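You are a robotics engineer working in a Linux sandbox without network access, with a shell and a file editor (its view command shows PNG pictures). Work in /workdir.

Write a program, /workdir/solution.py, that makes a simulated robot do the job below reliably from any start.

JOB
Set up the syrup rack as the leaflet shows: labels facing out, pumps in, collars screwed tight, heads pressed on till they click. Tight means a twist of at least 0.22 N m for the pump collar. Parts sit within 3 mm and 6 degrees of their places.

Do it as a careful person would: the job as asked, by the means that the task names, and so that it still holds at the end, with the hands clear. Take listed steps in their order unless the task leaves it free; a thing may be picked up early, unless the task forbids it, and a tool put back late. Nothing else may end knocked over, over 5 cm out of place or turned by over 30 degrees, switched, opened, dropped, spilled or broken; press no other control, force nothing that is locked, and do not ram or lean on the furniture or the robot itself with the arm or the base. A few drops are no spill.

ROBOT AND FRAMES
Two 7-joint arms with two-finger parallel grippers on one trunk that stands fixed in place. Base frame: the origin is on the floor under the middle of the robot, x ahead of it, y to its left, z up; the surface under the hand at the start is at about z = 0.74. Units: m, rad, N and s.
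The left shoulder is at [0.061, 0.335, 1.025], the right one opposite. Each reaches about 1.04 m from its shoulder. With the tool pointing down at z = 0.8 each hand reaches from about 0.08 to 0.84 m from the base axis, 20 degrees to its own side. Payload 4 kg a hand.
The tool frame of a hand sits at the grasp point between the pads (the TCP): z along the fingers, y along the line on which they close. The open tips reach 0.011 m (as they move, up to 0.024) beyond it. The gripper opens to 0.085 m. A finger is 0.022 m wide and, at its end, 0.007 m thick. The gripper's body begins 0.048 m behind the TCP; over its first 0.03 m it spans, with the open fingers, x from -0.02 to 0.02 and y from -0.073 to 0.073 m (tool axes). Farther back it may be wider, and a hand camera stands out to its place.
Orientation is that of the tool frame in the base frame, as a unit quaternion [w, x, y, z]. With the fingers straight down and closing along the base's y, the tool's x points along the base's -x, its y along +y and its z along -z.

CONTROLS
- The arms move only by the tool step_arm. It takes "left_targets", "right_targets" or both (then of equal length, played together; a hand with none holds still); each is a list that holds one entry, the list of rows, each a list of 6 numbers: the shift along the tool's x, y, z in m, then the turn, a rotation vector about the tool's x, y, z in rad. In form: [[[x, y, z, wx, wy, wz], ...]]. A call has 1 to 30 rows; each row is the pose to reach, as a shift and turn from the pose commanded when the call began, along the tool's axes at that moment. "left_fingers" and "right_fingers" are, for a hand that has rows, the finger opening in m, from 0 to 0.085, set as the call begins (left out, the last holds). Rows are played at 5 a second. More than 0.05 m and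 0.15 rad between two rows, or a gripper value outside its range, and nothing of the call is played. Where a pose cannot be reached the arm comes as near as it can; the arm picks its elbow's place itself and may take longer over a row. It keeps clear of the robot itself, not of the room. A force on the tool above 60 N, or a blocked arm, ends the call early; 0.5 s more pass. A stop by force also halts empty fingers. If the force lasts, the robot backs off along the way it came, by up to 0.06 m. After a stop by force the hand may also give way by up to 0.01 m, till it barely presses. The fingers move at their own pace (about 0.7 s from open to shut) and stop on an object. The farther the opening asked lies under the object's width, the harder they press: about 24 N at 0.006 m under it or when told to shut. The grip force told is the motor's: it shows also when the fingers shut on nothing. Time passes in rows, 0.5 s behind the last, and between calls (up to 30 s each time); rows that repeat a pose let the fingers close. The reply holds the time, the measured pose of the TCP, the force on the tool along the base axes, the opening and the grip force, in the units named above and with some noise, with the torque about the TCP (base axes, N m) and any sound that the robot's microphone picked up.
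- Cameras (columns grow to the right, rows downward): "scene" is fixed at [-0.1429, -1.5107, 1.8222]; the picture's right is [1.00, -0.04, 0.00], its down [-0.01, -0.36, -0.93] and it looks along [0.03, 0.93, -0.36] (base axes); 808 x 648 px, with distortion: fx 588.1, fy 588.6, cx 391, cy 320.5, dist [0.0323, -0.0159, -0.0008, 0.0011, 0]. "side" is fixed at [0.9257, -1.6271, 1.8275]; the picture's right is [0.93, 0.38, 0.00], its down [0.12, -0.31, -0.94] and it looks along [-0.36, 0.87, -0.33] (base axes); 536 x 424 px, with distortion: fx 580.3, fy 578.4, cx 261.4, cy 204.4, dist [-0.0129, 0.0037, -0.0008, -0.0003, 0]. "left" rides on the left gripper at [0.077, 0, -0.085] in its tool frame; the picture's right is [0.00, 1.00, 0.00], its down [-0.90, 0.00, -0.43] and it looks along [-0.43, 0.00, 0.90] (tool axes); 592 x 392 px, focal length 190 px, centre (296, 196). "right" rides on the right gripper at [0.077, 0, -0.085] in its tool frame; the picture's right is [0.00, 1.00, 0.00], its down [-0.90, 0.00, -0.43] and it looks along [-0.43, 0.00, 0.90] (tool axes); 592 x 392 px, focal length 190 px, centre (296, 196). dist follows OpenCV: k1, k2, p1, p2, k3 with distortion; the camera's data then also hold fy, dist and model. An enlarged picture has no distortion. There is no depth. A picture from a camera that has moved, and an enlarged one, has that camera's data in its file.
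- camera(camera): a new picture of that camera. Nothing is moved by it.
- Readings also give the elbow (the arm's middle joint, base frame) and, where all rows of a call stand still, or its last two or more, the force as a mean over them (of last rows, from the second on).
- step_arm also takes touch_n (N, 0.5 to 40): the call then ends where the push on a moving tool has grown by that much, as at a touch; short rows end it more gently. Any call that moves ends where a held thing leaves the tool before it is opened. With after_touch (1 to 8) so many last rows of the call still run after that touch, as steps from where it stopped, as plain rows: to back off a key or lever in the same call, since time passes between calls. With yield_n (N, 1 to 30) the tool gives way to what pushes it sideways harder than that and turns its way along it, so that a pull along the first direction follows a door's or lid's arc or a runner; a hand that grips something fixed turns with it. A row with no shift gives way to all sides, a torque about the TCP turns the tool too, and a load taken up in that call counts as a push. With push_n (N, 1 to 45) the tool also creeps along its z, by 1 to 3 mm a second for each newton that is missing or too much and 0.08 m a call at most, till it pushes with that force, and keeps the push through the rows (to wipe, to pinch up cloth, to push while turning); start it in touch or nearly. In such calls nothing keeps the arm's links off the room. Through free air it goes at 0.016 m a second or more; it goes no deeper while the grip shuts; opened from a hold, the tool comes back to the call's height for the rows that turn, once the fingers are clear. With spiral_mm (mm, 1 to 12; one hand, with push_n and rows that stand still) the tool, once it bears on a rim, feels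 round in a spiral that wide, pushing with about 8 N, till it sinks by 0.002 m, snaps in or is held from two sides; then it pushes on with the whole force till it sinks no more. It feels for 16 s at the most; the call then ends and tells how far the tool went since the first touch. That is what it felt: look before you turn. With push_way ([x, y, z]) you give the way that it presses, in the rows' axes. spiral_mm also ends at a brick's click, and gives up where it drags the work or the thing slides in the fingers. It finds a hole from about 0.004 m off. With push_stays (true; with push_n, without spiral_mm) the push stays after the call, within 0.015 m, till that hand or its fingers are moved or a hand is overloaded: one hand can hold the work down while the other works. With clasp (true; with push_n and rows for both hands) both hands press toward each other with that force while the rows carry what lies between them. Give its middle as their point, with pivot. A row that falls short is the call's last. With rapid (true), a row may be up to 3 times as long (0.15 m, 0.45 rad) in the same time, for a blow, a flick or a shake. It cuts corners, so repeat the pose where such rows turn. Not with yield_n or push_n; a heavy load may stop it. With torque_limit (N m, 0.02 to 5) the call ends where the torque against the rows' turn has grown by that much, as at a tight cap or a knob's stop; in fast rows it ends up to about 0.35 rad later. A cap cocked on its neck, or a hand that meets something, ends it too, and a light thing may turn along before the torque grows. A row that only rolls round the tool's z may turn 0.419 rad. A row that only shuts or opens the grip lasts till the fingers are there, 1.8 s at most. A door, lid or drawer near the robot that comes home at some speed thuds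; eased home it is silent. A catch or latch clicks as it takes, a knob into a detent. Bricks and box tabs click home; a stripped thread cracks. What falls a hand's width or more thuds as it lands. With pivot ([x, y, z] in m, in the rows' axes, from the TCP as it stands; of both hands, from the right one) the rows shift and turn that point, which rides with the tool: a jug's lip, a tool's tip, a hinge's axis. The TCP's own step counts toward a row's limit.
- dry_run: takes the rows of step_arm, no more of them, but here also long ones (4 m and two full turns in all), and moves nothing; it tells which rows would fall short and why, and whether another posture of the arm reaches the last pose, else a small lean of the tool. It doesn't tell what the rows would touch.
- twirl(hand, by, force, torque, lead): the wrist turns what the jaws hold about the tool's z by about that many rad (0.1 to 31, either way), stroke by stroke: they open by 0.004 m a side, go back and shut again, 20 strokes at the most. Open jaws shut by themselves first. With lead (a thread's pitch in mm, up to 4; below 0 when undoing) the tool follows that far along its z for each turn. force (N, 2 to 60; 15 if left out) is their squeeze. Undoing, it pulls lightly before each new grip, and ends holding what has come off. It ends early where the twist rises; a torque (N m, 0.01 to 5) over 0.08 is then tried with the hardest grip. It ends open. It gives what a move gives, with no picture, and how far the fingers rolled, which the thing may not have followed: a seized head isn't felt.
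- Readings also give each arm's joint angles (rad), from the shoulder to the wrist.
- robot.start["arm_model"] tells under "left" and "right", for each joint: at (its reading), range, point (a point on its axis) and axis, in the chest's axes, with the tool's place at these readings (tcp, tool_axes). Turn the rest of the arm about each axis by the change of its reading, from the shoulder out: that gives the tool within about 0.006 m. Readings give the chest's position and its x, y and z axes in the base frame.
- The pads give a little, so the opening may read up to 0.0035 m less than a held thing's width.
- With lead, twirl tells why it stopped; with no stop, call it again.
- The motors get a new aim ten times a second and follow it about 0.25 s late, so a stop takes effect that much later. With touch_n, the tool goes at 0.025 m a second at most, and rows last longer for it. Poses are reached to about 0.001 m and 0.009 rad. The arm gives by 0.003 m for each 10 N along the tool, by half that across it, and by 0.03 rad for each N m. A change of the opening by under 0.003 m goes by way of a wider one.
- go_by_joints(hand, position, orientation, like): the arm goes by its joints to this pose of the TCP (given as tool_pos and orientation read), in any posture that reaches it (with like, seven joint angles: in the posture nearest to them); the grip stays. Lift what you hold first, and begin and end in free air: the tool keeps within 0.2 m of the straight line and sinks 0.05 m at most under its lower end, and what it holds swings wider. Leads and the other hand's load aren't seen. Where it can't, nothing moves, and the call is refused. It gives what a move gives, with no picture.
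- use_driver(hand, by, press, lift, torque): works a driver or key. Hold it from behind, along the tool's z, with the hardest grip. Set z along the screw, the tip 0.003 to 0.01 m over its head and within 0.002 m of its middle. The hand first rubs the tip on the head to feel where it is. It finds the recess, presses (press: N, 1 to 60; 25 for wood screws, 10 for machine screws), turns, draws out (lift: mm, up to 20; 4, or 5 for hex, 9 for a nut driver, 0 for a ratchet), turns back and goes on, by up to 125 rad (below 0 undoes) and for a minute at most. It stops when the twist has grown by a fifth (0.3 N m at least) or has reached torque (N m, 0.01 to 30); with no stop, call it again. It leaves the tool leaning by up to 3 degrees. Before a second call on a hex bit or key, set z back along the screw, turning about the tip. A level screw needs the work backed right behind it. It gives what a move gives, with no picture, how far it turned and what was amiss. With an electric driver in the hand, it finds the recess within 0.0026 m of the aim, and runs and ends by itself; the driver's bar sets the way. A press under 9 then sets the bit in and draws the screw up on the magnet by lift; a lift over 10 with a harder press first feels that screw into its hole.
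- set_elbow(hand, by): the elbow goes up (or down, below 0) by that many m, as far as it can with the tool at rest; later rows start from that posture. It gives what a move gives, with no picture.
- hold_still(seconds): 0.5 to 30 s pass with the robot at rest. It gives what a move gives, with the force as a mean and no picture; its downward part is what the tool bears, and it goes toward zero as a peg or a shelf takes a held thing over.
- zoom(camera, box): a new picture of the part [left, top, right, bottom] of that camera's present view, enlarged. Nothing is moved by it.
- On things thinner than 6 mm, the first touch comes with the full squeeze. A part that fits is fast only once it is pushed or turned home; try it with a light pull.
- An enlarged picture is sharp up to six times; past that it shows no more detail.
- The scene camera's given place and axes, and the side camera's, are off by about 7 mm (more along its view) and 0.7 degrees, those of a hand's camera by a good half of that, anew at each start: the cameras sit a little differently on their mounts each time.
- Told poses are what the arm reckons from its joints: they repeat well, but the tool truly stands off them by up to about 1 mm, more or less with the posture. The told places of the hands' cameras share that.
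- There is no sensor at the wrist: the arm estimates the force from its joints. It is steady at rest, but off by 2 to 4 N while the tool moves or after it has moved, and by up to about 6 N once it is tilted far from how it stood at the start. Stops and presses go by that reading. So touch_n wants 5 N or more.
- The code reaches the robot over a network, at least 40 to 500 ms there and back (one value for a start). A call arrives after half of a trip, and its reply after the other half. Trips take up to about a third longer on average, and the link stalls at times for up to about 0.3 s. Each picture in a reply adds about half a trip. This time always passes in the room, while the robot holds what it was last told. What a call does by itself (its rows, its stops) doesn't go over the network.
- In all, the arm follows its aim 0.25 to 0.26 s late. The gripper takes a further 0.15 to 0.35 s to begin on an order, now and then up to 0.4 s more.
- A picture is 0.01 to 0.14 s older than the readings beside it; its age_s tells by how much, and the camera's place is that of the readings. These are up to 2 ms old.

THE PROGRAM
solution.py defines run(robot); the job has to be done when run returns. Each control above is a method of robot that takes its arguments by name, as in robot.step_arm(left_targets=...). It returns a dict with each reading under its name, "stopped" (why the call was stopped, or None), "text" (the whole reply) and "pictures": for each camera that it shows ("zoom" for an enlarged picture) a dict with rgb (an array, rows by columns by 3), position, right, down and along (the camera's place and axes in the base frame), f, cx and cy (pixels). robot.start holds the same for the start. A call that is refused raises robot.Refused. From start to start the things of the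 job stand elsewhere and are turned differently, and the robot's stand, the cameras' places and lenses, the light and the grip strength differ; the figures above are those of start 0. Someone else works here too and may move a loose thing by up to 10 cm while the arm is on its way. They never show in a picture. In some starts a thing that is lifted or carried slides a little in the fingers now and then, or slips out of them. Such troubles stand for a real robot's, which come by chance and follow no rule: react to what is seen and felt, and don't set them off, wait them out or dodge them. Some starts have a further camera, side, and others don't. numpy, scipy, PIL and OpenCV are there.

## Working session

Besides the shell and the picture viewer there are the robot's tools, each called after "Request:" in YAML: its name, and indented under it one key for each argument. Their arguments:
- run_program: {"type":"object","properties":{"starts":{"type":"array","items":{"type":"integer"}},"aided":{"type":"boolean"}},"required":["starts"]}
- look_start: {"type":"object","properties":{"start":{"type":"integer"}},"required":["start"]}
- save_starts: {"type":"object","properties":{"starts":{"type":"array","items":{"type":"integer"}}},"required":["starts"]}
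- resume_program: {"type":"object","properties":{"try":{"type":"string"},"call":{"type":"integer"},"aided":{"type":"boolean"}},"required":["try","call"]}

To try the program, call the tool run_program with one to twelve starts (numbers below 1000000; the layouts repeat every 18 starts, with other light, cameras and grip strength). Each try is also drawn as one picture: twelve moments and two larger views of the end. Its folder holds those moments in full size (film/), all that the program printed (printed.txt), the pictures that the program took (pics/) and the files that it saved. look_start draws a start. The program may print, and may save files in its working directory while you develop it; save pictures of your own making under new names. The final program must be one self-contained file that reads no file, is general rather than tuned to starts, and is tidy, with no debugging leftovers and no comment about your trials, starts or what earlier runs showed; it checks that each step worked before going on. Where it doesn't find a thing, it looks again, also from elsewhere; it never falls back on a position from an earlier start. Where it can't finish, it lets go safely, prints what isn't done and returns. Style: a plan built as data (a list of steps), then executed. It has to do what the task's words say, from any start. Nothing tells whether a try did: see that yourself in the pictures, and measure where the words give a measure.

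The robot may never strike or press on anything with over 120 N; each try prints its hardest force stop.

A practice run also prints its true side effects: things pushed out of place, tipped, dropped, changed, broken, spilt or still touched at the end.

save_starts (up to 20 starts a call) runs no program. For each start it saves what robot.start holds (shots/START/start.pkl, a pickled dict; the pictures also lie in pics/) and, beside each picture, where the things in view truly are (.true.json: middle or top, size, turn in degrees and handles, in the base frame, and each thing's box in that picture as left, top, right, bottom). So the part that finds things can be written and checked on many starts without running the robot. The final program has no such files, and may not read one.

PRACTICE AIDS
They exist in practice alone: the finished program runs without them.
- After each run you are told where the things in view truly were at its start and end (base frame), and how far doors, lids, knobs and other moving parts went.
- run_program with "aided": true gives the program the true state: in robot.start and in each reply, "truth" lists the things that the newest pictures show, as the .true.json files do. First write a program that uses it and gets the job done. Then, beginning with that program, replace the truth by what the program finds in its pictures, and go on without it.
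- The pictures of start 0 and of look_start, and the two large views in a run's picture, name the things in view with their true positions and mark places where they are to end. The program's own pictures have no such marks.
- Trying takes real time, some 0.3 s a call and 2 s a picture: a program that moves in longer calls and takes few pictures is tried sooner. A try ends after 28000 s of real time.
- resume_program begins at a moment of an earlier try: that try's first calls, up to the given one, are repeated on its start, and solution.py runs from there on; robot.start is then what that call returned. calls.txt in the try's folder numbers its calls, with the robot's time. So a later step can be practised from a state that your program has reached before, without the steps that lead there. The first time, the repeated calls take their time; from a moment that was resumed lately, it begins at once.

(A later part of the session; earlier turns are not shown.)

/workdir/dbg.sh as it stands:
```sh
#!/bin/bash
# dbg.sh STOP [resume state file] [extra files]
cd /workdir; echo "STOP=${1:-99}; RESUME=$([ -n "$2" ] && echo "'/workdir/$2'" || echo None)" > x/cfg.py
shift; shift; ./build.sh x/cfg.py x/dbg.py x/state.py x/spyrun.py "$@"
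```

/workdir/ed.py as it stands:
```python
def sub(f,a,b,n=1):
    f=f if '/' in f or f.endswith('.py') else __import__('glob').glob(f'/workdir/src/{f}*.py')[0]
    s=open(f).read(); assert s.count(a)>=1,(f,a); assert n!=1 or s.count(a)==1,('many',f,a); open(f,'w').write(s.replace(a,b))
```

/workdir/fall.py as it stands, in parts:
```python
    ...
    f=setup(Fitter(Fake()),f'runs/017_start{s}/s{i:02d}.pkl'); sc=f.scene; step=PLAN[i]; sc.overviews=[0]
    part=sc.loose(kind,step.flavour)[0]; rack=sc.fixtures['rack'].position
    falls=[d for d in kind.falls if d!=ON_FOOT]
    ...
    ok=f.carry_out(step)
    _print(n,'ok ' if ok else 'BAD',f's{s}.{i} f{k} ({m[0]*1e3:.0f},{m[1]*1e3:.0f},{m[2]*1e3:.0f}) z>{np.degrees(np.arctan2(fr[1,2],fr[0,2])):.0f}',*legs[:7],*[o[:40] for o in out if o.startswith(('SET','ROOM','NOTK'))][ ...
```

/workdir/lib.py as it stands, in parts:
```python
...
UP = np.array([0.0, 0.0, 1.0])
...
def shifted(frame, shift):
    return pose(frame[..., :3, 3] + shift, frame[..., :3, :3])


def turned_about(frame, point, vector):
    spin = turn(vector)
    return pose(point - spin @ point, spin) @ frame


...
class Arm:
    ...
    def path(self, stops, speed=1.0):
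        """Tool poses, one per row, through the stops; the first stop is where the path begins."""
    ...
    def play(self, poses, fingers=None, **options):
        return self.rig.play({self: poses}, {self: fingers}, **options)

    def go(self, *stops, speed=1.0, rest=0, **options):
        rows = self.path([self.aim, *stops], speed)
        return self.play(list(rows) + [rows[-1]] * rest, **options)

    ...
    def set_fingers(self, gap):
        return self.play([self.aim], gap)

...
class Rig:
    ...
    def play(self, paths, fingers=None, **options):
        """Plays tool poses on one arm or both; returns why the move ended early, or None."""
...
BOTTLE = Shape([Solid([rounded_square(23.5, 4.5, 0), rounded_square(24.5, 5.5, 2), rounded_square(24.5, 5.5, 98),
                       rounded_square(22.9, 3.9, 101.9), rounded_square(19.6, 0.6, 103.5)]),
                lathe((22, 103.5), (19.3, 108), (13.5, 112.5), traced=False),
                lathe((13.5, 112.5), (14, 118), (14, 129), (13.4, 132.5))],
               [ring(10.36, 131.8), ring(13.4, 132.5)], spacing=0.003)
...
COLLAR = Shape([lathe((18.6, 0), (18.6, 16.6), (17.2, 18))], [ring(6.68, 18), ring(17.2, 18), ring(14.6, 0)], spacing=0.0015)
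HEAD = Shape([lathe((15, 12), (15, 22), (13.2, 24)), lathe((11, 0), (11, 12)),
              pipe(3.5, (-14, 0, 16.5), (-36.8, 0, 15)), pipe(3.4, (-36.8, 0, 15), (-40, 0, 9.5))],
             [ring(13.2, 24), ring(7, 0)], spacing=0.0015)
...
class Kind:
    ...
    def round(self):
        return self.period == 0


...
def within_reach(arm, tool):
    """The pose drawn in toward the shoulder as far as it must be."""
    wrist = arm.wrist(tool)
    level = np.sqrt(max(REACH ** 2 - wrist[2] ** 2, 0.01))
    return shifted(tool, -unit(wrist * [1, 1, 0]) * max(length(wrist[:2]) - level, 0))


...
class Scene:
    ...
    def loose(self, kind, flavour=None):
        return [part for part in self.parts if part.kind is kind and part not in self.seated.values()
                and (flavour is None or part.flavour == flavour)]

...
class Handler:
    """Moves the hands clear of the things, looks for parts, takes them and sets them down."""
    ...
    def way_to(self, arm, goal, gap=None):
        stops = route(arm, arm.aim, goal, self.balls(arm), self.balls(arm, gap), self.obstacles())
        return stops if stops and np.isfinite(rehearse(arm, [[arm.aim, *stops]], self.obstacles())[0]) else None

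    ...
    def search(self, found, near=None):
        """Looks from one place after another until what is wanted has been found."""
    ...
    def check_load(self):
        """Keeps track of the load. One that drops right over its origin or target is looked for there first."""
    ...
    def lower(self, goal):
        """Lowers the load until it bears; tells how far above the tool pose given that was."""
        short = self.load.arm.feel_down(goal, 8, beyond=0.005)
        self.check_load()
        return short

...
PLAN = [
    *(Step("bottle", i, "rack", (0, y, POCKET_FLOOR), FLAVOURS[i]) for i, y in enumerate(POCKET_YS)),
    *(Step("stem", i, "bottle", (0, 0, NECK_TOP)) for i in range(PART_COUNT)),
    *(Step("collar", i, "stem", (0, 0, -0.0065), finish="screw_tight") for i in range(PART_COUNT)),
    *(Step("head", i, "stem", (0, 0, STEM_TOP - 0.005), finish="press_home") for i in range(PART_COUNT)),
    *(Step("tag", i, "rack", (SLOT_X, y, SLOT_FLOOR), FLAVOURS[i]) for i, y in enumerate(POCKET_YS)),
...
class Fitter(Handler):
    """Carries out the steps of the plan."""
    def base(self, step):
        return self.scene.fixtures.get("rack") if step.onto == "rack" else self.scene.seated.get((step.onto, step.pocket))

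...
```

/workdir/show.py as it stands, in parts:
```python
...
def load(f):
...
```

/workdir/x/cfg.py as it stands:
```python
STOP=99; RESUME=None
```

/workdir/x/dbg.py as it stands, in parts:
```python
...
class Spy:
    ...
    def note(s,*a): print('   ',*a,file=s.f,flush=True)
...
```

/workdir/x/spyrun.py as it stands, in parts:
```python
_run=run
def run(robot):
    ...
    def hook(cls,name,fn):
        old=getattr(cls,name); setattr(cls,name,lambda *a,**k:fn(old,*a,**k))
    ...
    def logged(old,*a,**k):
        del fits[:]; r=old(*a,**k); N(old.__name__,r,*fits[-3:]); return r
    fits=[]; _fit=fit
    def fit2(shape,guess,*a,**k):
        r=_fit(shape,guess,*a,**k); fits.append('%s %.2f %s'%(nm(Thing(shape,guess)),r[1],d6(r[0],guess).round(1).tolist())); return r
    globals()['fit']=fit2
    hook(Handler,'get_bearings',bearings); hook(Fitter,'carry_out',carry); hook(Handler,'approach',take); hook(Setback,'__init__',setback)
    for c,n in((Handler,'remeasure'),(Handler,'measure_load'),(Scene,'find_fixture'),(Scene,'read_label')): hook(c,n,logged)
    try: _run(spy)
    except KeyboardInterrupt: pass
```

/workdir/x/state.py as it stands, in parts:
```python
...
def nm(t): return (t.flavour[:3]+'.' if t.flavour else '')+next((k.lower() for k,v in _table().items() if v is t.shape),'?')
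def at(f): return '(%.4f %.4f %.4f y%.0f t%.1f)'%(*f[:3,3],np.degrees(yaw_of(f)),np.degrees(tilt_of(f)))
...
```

```bash
cd /workdir && python3 - <<'E'
from ed import sub
sub('fall.py',"    part=sc.loose(","    if not sc.loose(kind,step.flavour) or not f.base(step): continue\n    part=sc.loose(")
sub('fall.py',"('SET','ROOM','NOTK')","('SET','NOTK')")
E
(python3 fall.py stem 16 3; python3 fall.py collar 12 0) > o1.txt 2>&1 & (python3 fall.py head 20 0) > o2.txt 2>&1; wait; cat o1.txt o2.txt
```

```text
4 ok  s15.6 f0 (-33,-159,42) z>148 rseat:3/50 0s
5 ok  s12.6 f0 (-158,-259,10) z>-157 lseat:7/50 0s
6 ok  s11.5 f0 (-130,-243,10) z>83 rseat:6/58 0s
7 BAD s11.7 f0 (-72,-209,10) z>8 rdrag:37/112 rdrag:42/112 rdrag:42/112 rdrag:42/112 rdrag:42/112 rdrag:42/112 rdrag:42/112 SETBACK no free way for the right hand SETBACK no free way for the right hand SETBACK no free way for the right hand 9s
8 ok  s7.6 f0 (-44,-87,42) z>-3 lseat:1/42 1s
9 ok  s15.5 f0 (-54,-144,42) z>148 rseat:3/50 0s
10 ok  s15.7 f0 (-67,-164,42) z>78 rseat:7/58 0s
12 ok  s7.6 f0 (-48,-157,42) z>-42 lseat:1/42 1s
13 BAD s15.7 f0 (-35,-367,10) z>-168 1s
14 ok  s12.4 f0 (14,219,10) z>-157 ldrag:16/-84 lseat:5/58 4s
15 ok  s12.7 f0 (28,-238,10) z>154 rstage:19/-42 lseat:2/50 1s
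16 ok  s11.6 f0 (-56,-162,42) z>141 rseat:2/50 0s
17 ok  s15.6 f0 (-59,-118,42) z>119 rseat:2/50 0s
18 BAD s10.7 f0 (24,-267,10) z>-91 rdrag:45/106 rdrag:45/106 rdrag:45/106 rdrag:45/106 rdrag:45/106 rdrag:45/106 rdrag:45/106 6s
0 ok  s11.11 f0 (-268,8,19) z>1 rstage:16/66 rseat:5/32 1s
1 ok  s11.9 f1 (-47,12,41) z>-144 lstage:13/-135 rstage:11/-42 lseat:5/27 NOTKEPT (0.5658 0.4260 1.0800 y-110 t135 7s
2 ok  s7.11 f0 (-165,-81,19) z>-3 rstage:12/78 rstage:9/50 rseat:4/32 6s
4 ok  s15.10 f1 (-128,160,9) z>-38 lstage:13/145 lstage:11/50 rseat:5/32 7s
5 ok  s12.10 f0 (-268,-18,19) z>-162 lstage:12/50 lseat:4/32 2s
6 ok  s11.9 f1 (-61,45,41) z>-87 lstage:13/-135 rstage:12/-42 lseat:5/27 NOTKEPT (0.5536 0.4179 1.0800 y-120 t135 7s
7 ok  s11.11 f1 (-148,11,9) z>-42 lstage:12/145 rstage:10/50 rseat:4/32 6s
8 ok  s7.10 f0 (-120,-151,19) z>176 lstage:14/-42 rseat:5/32 2s
9 ok  s15.9 f1 (-61,133,41) z>-15 lstage:15/125 lstage:11/50 lseat:4/27 7s
10 ok  s15.11 f0 (-283,94,19) z>-84 lstage:11/50 rseat:4/32 2s
0 ok  s11.15 f1 (-268,-55,11) z>-105 rdrag:19/-79 rstage:10/-42 lseat:1/30 3s
1 ok  s11.13 f4 (-123,-13,11) z>-39 lstage:11/58 lseat:1/30 2s
2 ok  s7.15 f4 (-19,-12,43) z>149 rdrag:21/-32 lstage:11/-42 rseat:1/30 3s
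4 ok  s15.14 f4 (105,-325,11) z>67 lseat:2/30 1s
5 ok  s12.14 f1 (126,-365,11) z>92 lseat:1/30 1s
6 ok  s11.13 f2 (-130,23,11) z>167 lstage:10/-42 rseat:1/30 2s
7 ok  s11.15 f3 (-291,-15,11) z>108 rstage:14/66 lseat:1/30 2s
8 ok  s7.14 f1 (-133,-209,11) z>70 rstage:10/50 rseat:2/30 2s
9 ok  s15.13 f1 (59,-274,11) z>-80 rseat:2/30 1s
10 BAD s15.15 f3 (22,-278,11) z>45 rdrag:38/100 rdrag:35/92 rdrag:35/100 rdrag:35/106 rdrag:35/106 rdrag:35/106 rdrag:35/111 21s
12 ok  s7.14 f4 (-47,-32,43) z>-37 rseat:3/30 1s
13 BAD s15.15 f2 (65,-252,11) z>-93 rdrag:37/66 rdrag:35/-83 rdrag:35/-80 rdrag:35/-83 rdrag:35/-83 rdrag:35/-83 rdrag:35/-83 25s
14 ok  s12.12 f3 (-304,-109,11) z>51 rstage:12/58 lseat:1/30 3s
15 ok  s12.15 f0 (122,-284,12) z>93 rdrag:17/-158 rdrag:17/-158 rstage:13/-135 lstage:7/50 lseat:1/30 5s
16 ok  s11.14 f2 (-265,-127,11) z>173 lstage:10/-42 rseat:1/30 2s
17 ok  s15.14 f3 (58,-315,11) z>91 lseat:2/30 1s
18 ok  s10.15 f1 (-114,-107,11) z>153 lstage:11/-42 rseat:1/30 2s
19 ok  s10.14 f0 (59,-283,12) z>148 rdrag:18/-164 rdrag:15/-152 rstage:11/-135 lstage:7/50 lseat:1/30 8s
```

```bash
cd /workdir
cat > x/fumble.py <<'E'
P_DROP={'bottle':.5,'stem':.4,'collar':.4,'head':.5,'tag':.5}
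_move=Handler.move; _carry0=Fitter.carry_out
def carry_f(f,step):
    f.rng=np.random.default_rng(int(abs(f.rig.arms[0].mount[0])*1e8)+PLAN.index(step)); f.fumble=f.rng.uniform()<P_DROP[step.part]
    return _carry0(f,step)
def move_f(f,arm,goal,gap=None):
    if f.load and f.load.arm is arm and getattr(f,'fumble',0):
        stops=f.way_to(arm,goal,gap)
        if stops:
            f.fumble=False; kind=f.load.part.kind
            rows=arm.path([arm.aim,*stops],.8); k=int(f.rng.uniform(0,1)*max(len(rows)-1,1))
            if k: arm.play(rows[:k])
            if kind.shape in(BOTTLE,COLLAR,HEAD) and f.rng.uniform()<.6:
                arm.go(within_reach(arm,turned_about(shifted(arm.aim,UP*.02),arm.aim[:3,3],arm.aim[:3,1]*.55))); arm.set_fingers(kind.width+.012)
            else: arm.play(rows[k:k+3],kind.width+.012)
            f.rig.robot.note('DROP',nm(f.load.part),at(arm.tool)); arm.set_fingers(0.); f.check_load()
    return _move(f,arm,goal,gap)
Fitter.carry_out=carry_f; Handler.move=move_f
_p=print
def print(*a,**k):
    if k or 'ot done' in str(a): _p(*a,**k)
E
python3 - <<'E'
from ed import sub
sub('x/spyrun.py',"    try: _run(spy)","""    def added(old,sc,p): N('ADD',nm(p)+at(p.frame)) if sc.upset else 0; return old(sc,p)
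    def examine(old,f,k,fl,p): N('EXAMINE',k.name,fl,p.round(3)); return old(f,k,fl,p)
    hook(Scene,'add',added); hook(Handler,'examine',examine)
    try: _run(spy)""")
E
./dbg.sh 99 "" x/fumble.py
```

```text
(no output)
```

Request:
run_program:
  starts: [36,37,38,39,40,41,42,43,44,45,46,47]
  aided: true

```text
start 36: the program ran to its end; ended at 2483 s after 1319 calls; force stops 0; side effects: sy tag2 on the floor; picture: runs/019_start36/film.png
truly, at the start (base frame, m): caramel bottle middle [0.713, 0.585, 0.806], turned -175.0 degrees; pump stem middle [0.66, -0.115, 0.83], turned -90.0 degrees; caramel tag middle [0.535, 0.141, 0.763], turned -90.0 degrees; banana bottle middle [0.859, 0.468, 0.806], turned 149.0 degrees; pump stem middle [0.66, -0.175, 0.83], turned -90.0 degrees; banana tag middle [0.535, 0.297, 0.763], turned -90.0 degrees; cherry bottle middle [0.398, 0.319, 0.806], turned -97.0 degrees; pump stem middle [0.73, -0.115, 0.83], turned -90.0 degrees; cherry tag middle [0.535, 0.063, 0.763], turned -90.0 degrees; mint bottle middle [0.488, 0.454, 0.806], turned 166.0 degrees; pump stem middle [0.73, -0.175, 0.83], turned -90.0 degrees; mint tag middle [0.535, 0.219, 0.763], turned -90.0 degrees; pump collar middle [0.837, 0.39, 0.749], turned -109.0 degrees; pump head middle [0.652, 0.389, 0.752], turned 173.0 degrees; pump collar middle [0.715, 0.483, 0.749], turned 175.0 degrees; pump head middle [0.588, 0.281, 0.752], turned -160.0 degrees
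truly, at the end (base frame, m): caramel bottle middle [0.758, 0.285, 0.812], turned -90.0 degrees; pump stem middle [0.758, 0.194, 0.841], turned -75.0 degrees; caramel tag middle [0.698, 0.285, 0.781], turned -90.0 degrees; banana bottle middle [0.758, 0.195, 0.812], turned -91.0 degrees; pump stem middle [0.758, 0.104, 0.841], turned -92.0 degrees; banana tag middle [0.698, 0.195, 0.781], turned -90.0 degrees; cherry bottle middle [0.758, 0.104, 0.812], turned -90.0 degrees; pump stem middle [0.759, 0.285, 0.841], turned -90.0 degrees; cherry tag middle [-0.289, 0.212, 0.003], turned -99.0 degrees; mint bottle middle [0.758, 0.015, 0.812], turned -90.0 degrees; pump stem middle [0.758, 0.016, 0.841], turned -71.0 degrees; mint tag middle [0.591, 0.052, 0.743], turned -117.0 degrees; pump collar middle [0.808, 0.274, 0.768], turned 54.0 degrees; pump head middle [0.744, 0.285, 0.925], turned -90.0 degrees; pump collar middle [0.758, 0.285, 0.875], turned 157.0 degrees; pump head middle [0.744, 0.194, 0.925], turned -91.0 degrees
Not done: collar of the mint syrup, tag of the cherry syrup

start 37: the program ran to its end; ended at 1817 s after 1118 calls; force stops 0; side effects: none; picture: runs/019_start37/film.png
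truly, at the start (base frame, m): caramel bottle middle [0.698, 0.345, 0.806], turned 13.0 degrees; pump stem middle [0.66, -0.215, 0.83], turned -90.0 degrees; caramel tag middle [0.535, 0.041, 0.763], turned -90.0 degrees; banana bottle middle [0.553, 0.454, 0.806], turned -39.0 degrees; pump stem middle [0.66, -0.275, 0.83], turned -90.0 degrees; banana tag middle [0.535, 0.197, 0.763], turned -90.0 degrees; cherry bottle middle [0.695, 0.442, 0.806], turned -47.0 degrees; pump stem middle [0.73, -0.215, 0.83], turned -90.0 degrees; cherry tag middle [0.535, -0.037, 0.763], turned -90.0 degrees; mint bottle middle [0.444, 0.083, 0.806], turned -165.0 degrees; pump stem middle [0.73, -0.275, 0.83], turned -90.0 degrees; mint tag middle [0.535, 0.119, 0.763], turned -90.0 degrees; pump collar middle [0.58, 0.28, 0.749], turned 102.0 degrees; pump head middle [0.598, 0.149, 0.752], turned -179.0 degrees; pump collar middle [0.592, -0.092, 0.749], turned 173.0 degrees; pump head middle [0.843, -0.291, 0.752], turned 154.0 degrees
truly, at the end (base frame, m): caramel bottle middle [0.758, 0.185, 0.812], turned -91.0 degrees; pump stem middle [0.758, 0.186, 0.841], turned -22.0 degrees; caramel tag middle [0.698, 0.185, 0.781], turned 90.0 degrees; banana bottle middle [0.758, 0.095, 0.812], turned -90.0 degrees; pump stem middle [0.758, -0.085, 0.841], turned -93.0 degrees; banana tag middle [0.698, 0.096, 0.781], turned -90.0 degrees; cherry bottle middle [0.758, 0.005, 0.812], turned -91.0 degrees; pump stem middle [0.758, 0.096, 0.841], turned -91.0 degrees; cherry tag middle [0.698, 0.006, 0.781], turned -90.0 degrees; mint bottle middle [0.758, -0.085, 0.812], turned -92.0 degrees; pump stem middle [0.758, 0.006, 0.841], turned -94.0 degrees; mint tag middle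 [0.698, -0.085, 0.781], turned -90.0 degrees; pump collar middle [0.758, 0.095, 0.875], turned 85.0 degrees; pump head middle [0.744, 0.096, 0.925], turned -89.0 degrees; pump collar middle [0.758, 0.005, 0.875], turned 156.0 degrees; pump head middle [0.837, -0.191, 0.751], turned -155.0 degrees
Not done: head of the mint syrup

start 38: the program ran to its end; ended at 1546 s after 970 calls; force stops 0; side effects: none; picture: runs/019_start38/film.png
truly, at the start (base frame, m): caramel bottle middle [0.401, 0.189, 0.806], turned -82.0 degrees; pump stem middle [0.61, -0.265, 0.83], turned -90.0 degrees; caramel tag middle [0.485, -0.009, 0.763], turned -90.0 degrees; banana bottle middle [0.743, 0.46, 0.806], turned -10.0 degrees; pump stem middle [0.61, -0.325, 0.83], turned -90.0 degrees; banana tag middle [0.485, 0.147, 0.763], turned -90.0 degrees; cherry bottle middle [0.829, 0.316, 0.806], turned 94.0 degrees; pump stem middle [0.68, -0.265, 0.83], turned -90.0 degrees; cherry tag middle [0.485, -0.087, 0.763], turned -90.0 degrees; mint bottle middle [0.385, 0.33, 0.806], turned -18.0 degrees; pump stem middle [0.68, -0.325, 0.83], turned -90.0 degrees; mint tag middle [0.485, 0.069, 0.763], turned -90.0 degrees; pump collar middle [0.714, 0.322, 0.749], turned -171.0 degrees; pump head middle [0.587, -0.032, 0.752], turned 147.0 degrees; pump collar middle [0.552, 0.163, 0.749], turned 119.0 degrees; pump head middle [0.554, -0.115, 0.752], turned -33.0 degrees
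truly, at the end (base frame, m): caramel bottle middle [0.708, 0.135, 0.812], turned -90.0 degrees; pump stem middle [0.708, -0.135, 0.841], turned -132.0 degrees; caramel tag middle [0.648, 0.135, 0.781], turned -90.0 degrees; banana bottle middle [0.772, 0.268, 0.765], turned 137.0 degrees; pump stem middle [0.61, -0.325, 0.83], turned -90.0 degrees; banana tag middle [0.648, 0.045, 0.781], turned -90.0 degrees; cherry bottle middle [0.708, -0.045, 0.812], turned -91.0 degrees; pump stem middle [0.708, 0.134, 0.841], turned -92.0 degrees; cherry tag middle [0.648, -0.045, 0.781], turned -90.0 degrees; mint bottle middle [0.709, -0.135, 0.812], turned -90.0 degrees; pump stem middle [0.707, -0.045, 0.841], turned 100.0 degrees; mint tag middle [0.648, -0.134, 0.781], turned -90.0 degrees; pump collar middle [0.705, 0.333, 0.749], turned -168.0 degrees; pump head middle [0.694, -0.135, 0.925], turned -90.0 degrees; pump collar middle [0.709, -0.135, 0.875], turned 12.0 degrees; pump head middle [0.693, 0.134, 0.925], turned -89.0 degrees
Not done: bottle of the banana syrup, stem of the banana syrup, collar of the banana syrup, head of the banana syrup

start 39: the program ran to its end; ended at 3390 s after 1877 calls; force stops 0; side effects: none; picture: runs/019_start39/film.png
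truly, at the start (base frame, m): caramel bottle middle [0.598, 0.271, 0.806], turned -148.0 degrees; pump stem middle [0.66, -0.215, 0.83], turned -90.0 degrees; caramel tag middle [0.535, 0.041, 0.763], turned -90.0 degrees; banana bottle middle [0.954, 0.352, 0.806], turned -61.0 degrees; pump stem middle [0.66, -0.275, 0.83], turned -90.0 degrees; banana tag middle [0.535, 0.197, 0.763], turned -90.0 degrees; cherry bottle middle [0.717, 0.461, 0.806], turned 126.0 degrees; pump stem middle [0.73, -0.215, 0.83], turned -90.0 degrees; cherry tag middle [0.535, -0.037, 0.763], turned -90.0 degrees; mint bottle middle [0.649, 0.162, 0.806], turned -111.0 degrees; pump stem middle [0.73, -0.275, 0.83], turned -90.0 degrees; mint tag middle [0.535, 0.119, 0.763], turned -90.0 degrees; pump collar middle [0.747, 0.307, 0.749], turned 130.0 degrees; pump head middle [0.566, -0.284, 0.752], turned 81.0 degrees; pump collar middle [0.586, 0.384, 0.749], turned 126.0 degrees; pump head middle [0.445, 0.002, 0.752], turned 176.0 degrees
truly, at the end (base frame, m): caramel bottle middle [0.758, 0.184, 0.812], turned -90.0 degrees; pump stem middle [0.758, 0.004, 0.841], turned -89.0 degrees; caramel tag middle [0.9, 0.352, 0.759], turned 70.0 degrees; banana bottle middle [0.965, 0.237, 0.768], turned -115.0 degrees; pump stem middle [0.66, -0.275, 0.83], turned -90.0 degrees; banana tag middle [0.62, 0.352, 0.759], turned -40.0 degrees; cherry bottle middle [0.758, 0.004, 0.812], turned -91.0 degrees; pump stem middle [0.597, -0.025, 0.751], turned -134.0 degrees; cherry tag middle [0.698, 0.005, 0.781], turned -90.0 degrees; mint bottle middle [0.762, 0.113, 0.799], turned -132.0 degrees; pump stem middle [0.758, 0.184, 0.841], turned -89.0 degrees; mint tag middle [0.698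, -0.085, 0.781], turned -90.0 degrees; pump collar middle [0.758, 0.184, 0.875], turned -139.0 degrees; pump head middle [0.566, -0.284, 0.752], turned 81.0 degrees; pump collar middle [0.603, 0.406, 0.749], turned 122.0 degrees; pump head middle [0.744, 0.184, 0.925], turned -90.0 degrees
Not done: bottle of the banana syrup, bottle of the mint syrup, stem of the banana syrup, stem of the mint syrup, collar of the banana syrup, collar of the mint syrup, head of the banana syrup, head of the mint syrup, tag of the caramel syrup, tag of the banana syrup

start 40: the program ran to its end; ended at 6506 s after 3146 calls; force stops 0; side effects: none; picture: runs/019_start40/film.png
truly, at the start (base frame, m): caramel bottle middle [0.726, 0.345, 0.806], turned 62.0 degrees; pump stem middle [0.66, -0.265, 0.83], turned -90.0 degrees; caramel tag middle [0.535, -0.009, 0.763], turned -90.0 degrees; banana bottle middle [0.818, 0.26, 0.806], turned -85.0 degrees; pump stem middle [0.66, -0.325, 0.83], turned -90.0 degrees; banana tag middle [0.535, 0.147, 0.763], turned -90.0 degrees; cherry bottle middle [0.496, 0.314, 0.806], turned 156.0 degrees; pump stem middle [0.73, -0.265, 0.83], turned -90.0 degrees; cherry tag middle [0.535, -0.087, 0.763], turned -90.0 degrees; mint bottle middle [0.466, 0.226, 0.806], turned 102.0 degrees; pump stem middle [0.73, -0.325, 0.83], turned -90.0 degrees; mint tag middle [0.535, 0.069, 0.763], turned -90.0 degrees; pump collar middle [0.605, 0.003, 0.749], turned 0.0 degrees; pump head middle [0.626, -0.138, 0.752], turned 78.0 degrees; pump collar middle [0.475, -0.052, 0.749], turned -165.0 degrees; pump head middle [0.582, -0.208, 0.752], turned -76.0 degrees
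truly, at the end (base frame, m): caramel bottle middle [0.758, 0.135, 0.812], turned -91.0 degrees; pump stem middle [0.758, 0.136, 0.841], turned -86.0 degrees; caramel tag middle [0.698, 0.135, 0.781], turned -90.0 degrees; banana bottle middle [0.823, 0.173, 0.765], turned 163.0 degrees; pump stem middle [0.758, -0.134, 0.841], turned 145.0 degrees; banana tag middle [0.6, 0.088, 0.759], turned -96.0 degrees; cherry bottle middle [0.758, -0.044, 0.812], turned -90.0 degrees; pump stem middle [0.757, -0.044, 0.841], turned -95.0 degrees; cherry tag middle [0.698, -0.045, 0.781], turned -90.0 degrees; mint bottle middle [0.758, -0.134, 0.812], turned -90.0 degrees; pump stem middle [0.73, -0.324, 0.83], turned 148.0 degrees; mint tag middle [0.698, -0.135, 0.781], turned -90.0 degrees; pump collar middle [0.758, 0.135, 0.875], turned -20.0 degrees; pump head middle [0.626, 0.052, 0.752], turned 68.0 degrees; pump collar middle [0.521, 0.324, 0.749], turned 171.0 degrees; pump head middle [0.743, 0.136, 0.925], turned -91.0 degrees
Not done: bottle of the banana syrup, stem of the banana syrup, collar of the banana syrup, collar of the mint syrup, head of the banana syrup, tag of the banana syrup

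start 41: the program ran to its end; ended at 1645 s after 922 calls; force stops 0; side effects: none; picture: runs/019_start41/film.png
truly, at the start (base frame, m): caramel bottle middle [0.683, 0.403, 0.806], turned 43.0 degrees; pump stem middle [0.61, -0.215, 0.83], turned -90.0 degrees; caramel tag middle [0.485, 0.041, 0.763], turned -90.0 degrees; banana bottle middle [0.462, 0.46, 0.806], turned -47.0 degrees; pump stem middle [0.61, -0.275, 0.83], turned -90.0 degrees; banana tag middle [0.485, 0.197, 0.763], turned -90.0 degrees; cherry bottle middle [0.508, 0.36, 0.806], turned 27.0 degrees; pump stem middle [0.68, -0.215, 0.83], turned -90.0 degrees; cherry tag middle [0.485, -0.037, 0.763], turned -90.0 degrees; mint bottle middle [0.754, 0.314, 0.806], turned -25.0 degrees; pump stem middle [0.68, -0.275, 0.83], turned -90.0 degrees; mint tag middle [0.485, 0.119, 0.763], turned -90.0 degrees; pump collar middle [0.409, 0.187, 0.749], turned 81.0 degrees; pump head middle [0.564, 0.025, 0.752], turned 178.0 degrees; pump collar middle [0.537, 0.12, 0.749], turned -157.0 degrees; pump head middle [0.427, 0.117, 0.752], turned -7.0 degrees
truly, at the end (base frame, m): caramel bottle middle [0.813, 0.206, 0.809], turned -96.0 degrees; pump stem middle [0.708, 0.096, 0.841], turned 176.0 degrees; caramel tag middle [0.648, 0.186, 0.781], turned -90.0 degrees; banana bottle middle [0.708, 0.095, 0.812], turned -90.0 degrees; pump stem middle [0.708, -0.085, 0.841], turned -91.0 degrees; banana tag middle [0.648, 0.096, 0.781], turned -90.0 degrees; cherry bottle middle [0.708, 0.006, 0.812], turned -90.0 degrees; pump stem middle [0.708, 0.006, 0.841], turned -81.0 degrees; cherry tag middle [0.648, 0.006, 0.781], turned -90.0 degrees; mint bottle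 middle [0.708, -0.085, 0.812], turned -90.0 degrees; pump stem middle [0.68, -0.275, 0.83], turned -90.0 degrees; mint tag middle [0.648, -0.084, 0.781], turned 90.0 degrees; pump collar middle [0.708, -0.085, 0.875], turned 1.0 degrees; pump head middle [0.693, 0.096, 0.925], turned -90.0 degrees; pump collar middle [0.52, 0.058, 0.749], turned -178.0 degrees; pump head middle [0.694, 0.006, 0.925], turned -90.0 degrees
Not done: bottle of the caramel syrup, stem of the caramel syrup, collar of the caramel syrup, head of the caramel syrup

start 42: the program ran to its end; ended at 2287 s after 1374 calls; force stops 0; side effects: none; picture: runs/019_start42/film.png
truly, at the start (base frame, m): caramel bottle middle [0.585, 0.409, 0.806], turned -175.0 degrees; pump stem middle [0.66, -0.115, 0.83], turned -90.0 degrees; caramel tag middle [0.535, 0.141, 0.763], turned -90.0 degrees; banana bottle middle [0.702, 0.455, 0.806], turned -53.0 degrees; pump stem middle [0.66, -0.175, 0.83], turned -90.0 degrees; banana tag middle [0.535, 0.297, 0.763], turned -90.0 degrees; cherry bottle middle [0.423, 0.257, 0.806], turned 88.0 degrees; pump stem middle [0.73, -0.115, 0.83], turned -90.0 degrees; cherry tag middle [0.535, 0.063, 0.763], turned -90.0 degrees; mint bottle middle [0.821, 0.52, 0.806], turned 110.0 degrees; pump stem middle [0.73, -0.175, 0.83], turned -90.0 degrees; mint tag middle [0.535, 0.219, 0.763], turned -90.0 degrees; pump collar middle [0.791, 0.397, 0.749], turned -134.0 degrees; pump head middle [0.578, -0.039, 0.752], turned 58.0 degrees; pump collar middle [0.49, -0.047, 0.749], turned -39.0 degrees; pump head middle [0.878, -0.146, 0.752], turned 51.0 degrees
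truly, at the end (base frame, m): caramel bottle middle [0.758, 0.286, 0.812], turned -90.0 degrees; pump stem middle [0.758, 0.106, 0.841], turned -90.0 degrees; caramel tag middle [0.698, 0.285, 0.781], turned -90.0 degrees; banana bottle middle [0.758, 0.195, 0.812], turned -91.0 degrees; pump stem middle [0.66, -0.175, 0.83], turned -90.0 degrees; banana tag middle [0.698, 0.195, 0.781], turned 90.0 degrees; cherry bottle middle [0.758, 0.105, 0.812], turned -90.0 degrees; pump stem middle [0.759, 0.286, 0.841], turned -70.0 degrees; cherry tag middle [0.698, 0.105, 0.781], turned 90.0 degrees; mint bottle middle [0.895, 0.524, 0.765], turned 94.0 degrees; pump stem middle [0.758, 0.194, 0.841], turned -89.0 degrees; mint tag middle [0.594, 0.131, 0.759], turned -90.0 degrees; pump collar middle [0.799, 0.429, 0.749], turned -71.0 degrees; pump head middle [0.743, 0.106, 0.925], turned -90.0 degrees; pump collar middle [0.758, 0.195, 0.875], turned -69.0 degrees; pump head middle [0.878, -0.146, 0.752], turned 51.0 degrees
Not done: bottle of the mint syrup, stem of the mint syrup, collar of the mint syrup, head of the mint syrup, tag of the mint syrup

start 43: the program did not end by itself; ended at 11330 s after 4533 calls; force stops 0; side effects: none; picture: runs/019_start43/film.png
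truly, at the start (base frame, m): caramel bottle middle [0.404, 0.102, 0.806], turned -109.0 degrees; pump stem middle [0.66, -0.265, 0.83], turned -90.0 degrees; caramel tag middle [0.535, -0.009, 0.763], turned -90.0 degrees; banana bottle middle [0.548, 0.329, 0.806], turned 104.0 degrees; pump stem middle [0.66, -0.325, 0.83], turned -90.0 degrees; banana tag middle [0.535, 0.147, 0.763], turned -90.0 degrees; cherry bottle middle [0.61, 0.089, 0.806], turned -55.0 degrees; pump stem middle [0.73, -0.265, 0.83], turned -90.0 degrees; cherry tag middle [0.535, -0.087, 0.763], turned -90.0 degrees; mint bottle middle [0.657, 0.249, 0.806], turned 141.0 degrees; pump stem middle [0.73, -0.325, 0.83], turned -90.0 degrees; mint tag middle [0.535, 0.069, 0.763], turned -90.0 degrees; pump collar middle [0.824, 0.375, 0.749], turned -60.0 degrees; pump head middle [0.608, -0.014, 0.752], turned 57.0 degrees; pump collar middle [0.424, -0.083, 0.749], turned 99.0 degrees; pump head middle [0.39, -0.255, 0.752], turned 152.0 degrees
truly, at the end (base frame, m): caramel bottle middle [0.624, 0.148, 0.778], turned -180.0 degrees; pump stem middle [0.66, -0.265, 0.83], turned -90.0 degrees; caramel tag middle [0.5, 0.0, 0.743], turned -88.0 degrees; banana bottle middle [0.758, 0.045, 0.812], turned -91.0 degrees; pump stem middle [0.759, -0.135, 0.841], turned -95.0 degrees; banana tag middle [0.535, 0.147, 0.763], turned -90.0 degrees; cherry bottle middle [0.758, -0.045, 0.812], turned -92.0 degrees; pump stem middle [0.758, -0.044, 0.841], turned -92.0 degrees; cherry tag middle [0.535, -0.087, 0.763], turned -89.0 degrees; mint bottle middle [0.758, -0.135, 0.812], turned -90.0 degrees; pump stem middle [0.758, 0.045, 0.841], turned -93.0 degrees; mint tag middle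 [0.535, 0.069, 0.763], turned -90.0 degrees; pump collar middle [0.758, 0.045, 0.875], turned 72.0 degrees; pump head middle [0.576, 0.011, 0.752], turned 74.0 degrees; pump collar middle [0.424, -0.083, 0.749], turned 99.0 degrees; pump head middle [0.744, 0.045, 0.925], turned -90.0 degrees

start 44: the program ran to its end; ended at 3058 s after 1796 calls; force stops 0; side effects: sy collar0 on the floor; picture: runs/019_start44/film.png
truly, at the start (base frame, m): caramel bottle middle [0.311, -0.017, 0.806], turned -67.0 degrees; pump stem middle [0.61, -0.415, 0.83], turned -90.0 degrees; caramel tag middle [0.485, -0.159, 0.763], turned -90.0 degrees; banana bottle middle [0.707, 0.147, 0.806], turned 171.0 degrees; pump stem middle [0.61, -0.475, 0.83], turned -90.0 degrees; banana tag middle [0.485, -0.003, 0.763], turned -90.0 degrees; cherry bottle middle [0.425, 0.245, 0.806], turned 135.0 degrees; pump stem middle [0.68, -0.415, 0.83], turned -90.0 degrees; cherry tag middle [0.485, -0.237, 0.763], turned -90.0 degrees; mint bottle middle [0.621, 0.16, 0.806], turned 177.0 degrees; pump stem middle [0.68, -0.475, 0.83], turned -90.0 degrees; mint tag middle [0.485, -0.081, 0.763], turned -90.0 degrees; pump collar middle [0.808, 0.289, 0.749], turned 18.0 degrees; pump head middle [0.427, -0.31, 0.752], turned -73.0 degrees; pump collar middle [0.705, 0.335, 0.749], turned -121.0 degrees; pump head middle [0.553, -0.103, 0.752], turned 7.0 degrees
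truly, at the end (base frame, m): caramel bottle middle [0.708, -0.014, 0.812], turned -90.0 degrees; pump stem middle [0.708, -0.285, 0.841], turned 150.0 degrees; caramel tag middle [0.342, -0.092, 0.743], turned -50.0 degrees; banana bottle middle [0.708, -0.104, 0.812], turned -90.0 degrees; pump stem middle [0.709, -0.104, 0.841], turned -92.0 degrees; banana tag middle [0.461, 0.046, 0.749], turned -161.0 degrees; cherry bottle middle [0.441, -0.199, 0.772], turned -49.0 degrees; pump stem middle [0.708, -0.015, 0.841], turned -80.0 degrees; cherry tag middle [0.485, -0.237, 0.763], turned -90.0 degrees; mint bottle middle [0.708, -0.285, 0.812], turned -91.0 degrees; pump stem middle [0.597, -0.326, 0.751], turned -154.0 degrees; mint tag middle [0.478, -0.079, 0.755], turned -109.0 degrees; pump head middle [0.695, -0.104, 0.925], turned -90.0 degrees; pump collar middle [0.708, -0.104, 0.875], turned 131.0 degrees; pump head middle [0.533, -0.063, 0.752], turned 26.0 degrees; pump collar middle [0.708, -0.285, 0.875], turned -160.0 degrees
Not done: bottle of the cherry syrup, stem of the cherry syrup, collar of the cherry syrup, head of the cherry syrup, tag of the caramel syrup, tag of the banana syrup, tag of the cherry syrup, tag of the mint syrup

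start 45: the program ran to its end; ended at 2564 s after 1600 calls; force stops 0; side effects: none; picture: runs/019_start45/film.png
truly, at the start (base frame, m): caramel bottle middle [0.642, 0.359, 0.806], turned 164.0 degrees; pump stem middle [0.66, -0.265, 0.83], turned -90.0 degrees; caramel tag middle [0.535, -0.009, 0.763], turned -90.0 degrees; banana bottle middle [0.739, 0.436, 0.806], turned -121.0 degrees; pump stem middle [0.66, -0.325, 0.83], turned -90.0 degrees; banana tag middle [0.535, 0.147, 0.763], turned -90.0 degrees; cherry bottle middle [0.723, 0.276, 0.806], turned 47.0 degrees; pump stem middle [0.73, -0.265, 0.83], turned -90.0 degrees; cherry tag middle [0.535, -0.087, 0.763], turned -90.0 degrees; mint bottle middle [0.482, 0.241, 0.806], turned 174.0 degrees; pump stem middle [0.73, -0.325, 0.83], turned -90.0 degrees; mint tag middle [0.535, 0.069, 0.763], turned -90.0 degrees; pump collar middle [0.814, 0.314, 0.749], turned 52.0 degrees; pump head middle [0.662, -0.071, 0.752], turned -10.0 degrees; pump collar middle [0.433, -0.022, 0.749], turned -24.0 degrees; pump head middle [0.628, 0.013, 0.752], turned 163.0 degrees
truly, at the end (base frame, m): caramel bottle middle [0.758, 0.135, 0.812], turned -90.0 degrees; pump stem middle [0.66, -0.265, 0.83], turned -90.0 degrees; caramel tag middle [0.698, 0.136, 0.781], turned -90.0 degrees; banana bottle middle [0.862, 0.217, 0.765], turned 38.0 degrees; pump stem middle [0.757, -0.134, 0.841], turned -87.0 degrees; banana tag middle [0.698, 0.046, 0.781], turned -90.0 degrees; cherry bottle middle [0.758, -0.045, 0.812], turned -91.0 degrees; pump stem middle [0.758, -0.045, 0.841], turned -102.0 degrees; cherry tag middle [0.698, -0.044, 0.781], turned -90.0 degrees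; mint bottle middle [0.758, -0.134, 0.812], turned -90.0 degrees; pump stem middle [0.758, 0.135, 0.841], turned -92.0 degrees; mint tag middle [0.698, -0.135, 0.781], turned -90.0 degrees; pump collar middle [0.758, 0.135, 0.875], turned 10.0 degrees; pump head middle [0.666, -0.075, 0.752], turned 1.0 degrees; pump collar middle [0.758, -0.045, 0.875], turned -80.0 degrees; pump head middle [0.744, 0.135, 0.926], turned -90.0 degrees
Not done: bottle of the banana syrup, stem of the banana syrup, collar of the banana syrup, head of the banana syrup

start 46: the program ran to its end; ended at 6224 s after 3461 calls; force stops 0; side effects: none; picture: runs/019_start46/film.png
truly, at the start (base frame, m): caramel bottle middle [0.587, 0.297, 0.806], turned 177.0 degrees; pump stem middle [0.61, -0.265, 0.83], turned -90.0 degrees; caramel tag middle [0.485, -0.009, 0.763], turned -90.0 degrees; banana bottle middle [0.689, 0.296, 0.806], turned 33.0 degrees; pump stem middle [0.61, -0.325, 0.83], turned -90.0 degrees; banana tag middle [0.485, 0.147, 0.763], turned -90.0 degrees; cherry bottle middle [0.591, 0.422, 0.806], turned -48.0 degrees; pump stem middle [0.68, -0.265, 0.83], turned -90.0 degrees; cherry tag middle [0.485, -0.087, 0.763], turned -90.0 degrees; mint bottle middle [0.435, 0.225, 0.806], turned -126.0 degrees; pump stem middle [0.68, -0.325, 0.83], turned -90.0 degrees; mint tag middle [0.485, 0.069, 0.763], turned -90.0 degrees; pump collar middle [0.773, 0.411, 0.749], turned -165.0 degrees; pump head middle [0.379, -0.1, 0.752], turned 118.0 degrees; pump collar middle [0.365, 0.133, 0.749], turned -163.0 degrees; pump head middle [0.46, -0.333, 0.752], turned 60.0 degrees
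truly, at the end (base frame, m): caramel bottle middle [0.708, 0.135, 0.812], turned -91.0 degrees; pump stem middle [0.707, 0.135, 0.841], turned -94.0 degrees; caramel tag middle [0.648, 0.135, 0.781], turned 90.0 degrees; banana bottle middle [0.76, -0.01, 0.796], turned -180.0 degrees; pump stem middle [0.61, -0.325, 0.83], turned -90.0 degrees; banana tag middle [0.648, 0.045, 0.781], turned -90.0 degrees; cherry bottle middle [0.557, -0.053, 0.766], turned 93.0 degrees; pump stem middle [0.68, -0.265, 0.83], turned -90.0 degrees; cherry tag middle [0.481, -0.087, 0.763], turned -90.0 degrees; mint bottle middle [0.764, -0.225, 0.765], turned 110.0 degrees; pump stem middle [0.68, -0.325, 0.83], turned -90.0 degrees; mint tag middle [0.648, -0.135, 0.781], turned 90.0 degrees; pump collar middle [0.708, 0.135, 0.875], turned 173.0 degrees; pump head middle [0.379, -0.1, 0.752], turned 118.0 degrees; pump collar middle [0.365, 0.133, 0.749], turned -163.0 degrees; pump head middle [0.46, -0.333, 0.752], turned 60.0 degrees
Not done: bottle of the banana syrup, bottle of the cherry syrup, bottle of the mint syrup, stem of the banana syrup, stem of the cherry syrup, stem of the mint syrup, collar of the banana syrup, collar of the cherry syrup, collar of the mint syrup, head of the banana syrup, head of the cherry syrup, head of the mint syrup, tag of the cherry syrup

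start 47: the program ran to its end; ended at 3253 s after 1686 calls; force stops 0; side effects: none; picture: runs/019_start47/film.png
truly, at the start (base frame, m): caramel bottle middle [0.59, 0.318, 0.806], turned -48.0 degrees; pump stem middle [0.61, -0.165, 0.83], turned -90.0 degrees; caramel tag middle [0.485, 0.091, 0.763], turned -90.0 degrees; banana bottle middle [0.6, 0.528, 0.806], turned 35.0 degrees; pump stem middle [0.61, -0.225, 0.83], turned -90.0 degrees; banana tag middle [0.485, 0.247, 0.763], turned -90.0 degrees; cherry bottle middle [0.714, 0.42, 0.806], turned -15.0 degrees; pump stem middle [0.68, -0.165, 0.83], turned -90.0 degrees; cherry tag middle [0.485, 0.013, 0.763], turned -90.0 degrees; mint bottle middle [0.602, 0.414, 0.806], turned -109.0 degrees; pump stem middle [0.68, -0.225, 0.83], turned -90.0 degrees; mint tag middle [0.485, 0.169, 0.763], turned -90.0 degrees; pump collar middle [0.38, 0.23, 0.749], turned -89.0 degrees; pump head middle [0.394, 0.144, 0.752], turned 93.0 degrees; pump collar middle [0.557, 0.037, 0.749], turned -169.0 degrees; pump head middle [0.377, -0.036, 0.752], turned 23.0 degrees
truly, at the end (base frame, m): caramel bottle middle [0.708, 0.235, 0.812], turned -91.0 degrees; pump stem middle [0.65, 0.067, 0.784], turned -114.0 degrees; caramel tag middle [0.648, 0.235, 0.781], turned 90.0 degrees; banana bottle middle [0.708, 0.145, 0.812], turned -90.0 degrees; pump stem middle [0.707, 0.055, 0.841], turned -92.0 degrees; banana tag middle [0.522, 0.451, 0.759], turned -31.0 degrees; cherry bottle middle [0.708, 0.055, 0.812], turned -90.0 degrees; pump stem middle [0.707, 0.235, 0.841], turned -154.0 degrees; cherry tag middle [0.621, 0.39, 0.759], turned -40.0 degrees; mint bottle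 middle [0.708, -0.035, 0.813], turned -90.0 degrees; pump stem middle [0.708, 0.145, 0.841], turned -90.0 degrees; mint tag middle [0.45, 0.168, 0.743], turned -90.0 degrees; pump collar middle [0.708, 0.145, 0.875], turned 158.0 degrees; pump head middle [0.693, 0.055, 0.925], turned -91.0 degrees; pump collar middle [0.708, 0.235, 0.875], turned 172.0 degrees; pump head middle [0.693, 0.145, 0.926], turned -89.0 degrees
Not done: stem of the mint syrup, collar of the mint syrup, head of the mint syrup, tag of the banana syrup, tag of the cherry syrup, tag of the mint syrup
```

```bash
cd /workdir
cat > ev.py <<'E'
import sys,re
kind=sys.argv[1]; W=int(sys.argv[2])
SH={'is not where it was seen':'gone','slipped out of the fingers':'SLIP','slipped straight down':'DOWN','does not sit in its place':'unseated','does not go in':'noin','was not gripped':'nogrip','is blocked':'blocked','something is under':'under','no free way':'noway','is askew':'askew'}
for d in sys.argv[3:]:
    bad=open(d+'/printed.txt').read(); steps=[]; n=0
    for l in open(d+'/log.txt'):
        if l[0]!=' ': n=l.split()[0]; continue
        w=l.split()
        if w[0]=='STEP': steps.append([w[1],' '.join(w[2:7]),n,[]])
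        elif not steps: continue
        e=None
        if w[0]=='LEG':
            m=re.search(r'([A-Z_]{4,})\(',l); e=w[2]+(m.group(1)[:4].lower() if m else 'seat')+(w[6] if not m and int(w[6])>49 or m else '')
        if w[0]=='SETBACK': e=next((v for k,v in SH.items() if k in l),l.strip()[8:50]); e=(w[2]+'-' if w[1]=='the' and w[2] not in steps[-1][1] else '')+e+('@'+n if e in('SLIP','DOWN') else '')
        if w[0]=='EXAMINE': e='x'
        if w[0]=='ADD': m=re.search(r'(\S+)\((\S+) (\S+) (\S+) y\S+ t(\d+)',l); e='+%s(t%s)'%(m[1] if m[1].split('.')[-1] not in steps[-1][1] or '.' in m[1] and m[1][:3] not in steps[-1][1] else '',m[5])
        if e:
            E=steps[-1][3]
            if E and E[-1][0]==e: E[-1][1]+=1
            else: E.append([e,1])
    for i,name,n,E in steps:
        t=' '.join(e+(f'*{k}' if k>1 else '') for e,k in E)
        if name.startswith(tuple(kind.split(','))) and len(E)>1: print(d.split('start')[1],'s'+i,'BAD' if name in bad else 'ok',t[:W])
E
python3 ev.py bottle 260 runs/019_*
```

```text
36 s1 ok lstag30 lseat
36 s3 ok lseat SLIP@138 x +(t90) ldrag-72 lrais-42 +(t0) lseat
37 s0 ok lseat SLIP@40 +(t0) lseat
37 s1 ok lseat SLIP@75 +che.bottle(t0) x +(t90) ldrag119 lrais58 +(t0) lseat
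38 s1 BAD lseat SLIP@88 x +(t89) lrais-34 gone x +(t90) ldrag88 lrais90 gone x +(t90) x*3 +collar(t0) lrais-50 gone x +(t90) ldrag127 ldrag134 gone x +(t90) ldrag119 ldrag123 rdrag-102 askew ldrag119 ldrag121
38 s2 ok lstag30 lseat
38 s3 ok rseat gone x +ban.bottle(t90) rseat
39 s1 BAD lseat SLIP@69 x*18
39 s2 ok lstag30 rseat
39 s3 BAD rseat SLIP@235 x*7 +(t87) x*6 lrais-58 gone x*8 +(t89) x*7 lrais-58 gone x*32
40 s1 BAD lseat SLIP@65 x*15
41 s0 BAD lseat DOWN@51 rseat gone
41 s1 ok lseat SLIP@121 x*8 +(t75) x +collar(t0) lrais-50 SLIP@182 x*4 +(t85) lrais-58 SLIP@227 x*4 +(t77) lrais-58 +(t0) rseat
42 s1 ok lseat SLIP@65 x +(t90) x*2 +min.bottle(t90) lrais-34 x*4 +(t90) lrais-50 +(t0) lseat
42 s3 BAD ldrag131 ldrag123 gone x*4
43 s0 ok lseat SLIP@69 x +(t90) +head(t0) lrais110 +ban.bottle(t0) x +(t90) ldrag-77 head-gone x*28 ldrag-77 lrais-66 gone x +(t90) x*18 +min.bottle(t0) x*9 lrais-66 x +(t112) x*29 lrais-90 blocked x*36 +(t67) x*3 lrais66 gone x +(t113) x*31 lrais-90 blocked x +(t66) x
43 s1 ok x +car.bottle(t68) x*29 lseat SLIP@1570 x*14 +(t90) x*21 lrais-90 x +(t90) x*27 lrais-78 x +(t90) x*31 lrais-50 +(t0) x*28 lseat
43 s2 ok lseat SLIP@2261 x +(t74) x*29 lrais-50 +(t0) x*2 +head(t0) x*26 lseat
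43 s3 ok lstag30 rseat
44 s0 ok rseat SLIP@59 x +(t90) lrais50 gone x*4 +(t90) lrais50 gone x +(t90) rrais58 +(t0) lseat
44 s2 BAD lseat SLIP@249 x*54
44 s3 ok rseat SLIP@474 x*5 +head(t0) x*7 +che.bottle(t100) x +(t105) rrais78 gone x*4 +(t104) rrais78 gone x*4 +(t103) rrais78 gone x*3 +(t103) rrais78 gone x*4 +(t77) rrais-42 +(t0) rseat
45 s1 BAD lseat SLIP@80 x +(t90) x*14 ldrag106 gone x*2 +(t90) x +che.bottle(t90) x +collar(t0) ldrag107 gone x*18
45 s2 ok lrais110 +(t0) x*9 lseat SLIP@418 x*5 +head(t90) x +(t90) x*8 rdrag-58 lrais-78 head-gone x*35 +head(t0) lrais-90 +(t0) x*8 lseat noin lseat
46 s1 BAD lseat SLIP@83 x*20
46 s2 BAD rseat SLIP@216 x*3 +(t90) x*7 rrais110 +(t0) x*12 rseat noin rseat gone x*2 +(t90) x*4 +ban.bottle(t0) x*13 rrais78 +(t0) x*24 lseat noin under x*7 +(t82) x*13 lrais-42 blocked x*26 +(t90) x +collar(t0) rdrag-71 rrais-90 gone x*6 +(t90) x*6 rdrag-73 rrais-90 g
46 s3 BAD lseat gone x*5 +che.bottle(t90) x*8 rseat SLIP@1126 x*16 +(t90) rdrag-61 gone x*28 +(t90) rdrag-68 gone x*15 +(t90) rdrag-60 gone x*14 +(t89) rdrag-68 gone x*15 +(t90) rdrag-61 gone x*16 +(t90) rdrag-68 gone x*33
47 s1 ok lseat SLIP@73 x +(t90) lrais110 gone x +(t90) lrais-66 +(t0) lseat
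47 s3 ok lseat SLIP@153 x +(t90) lrais-90 x +(t90) lrais-66 +(t0) lseat
```

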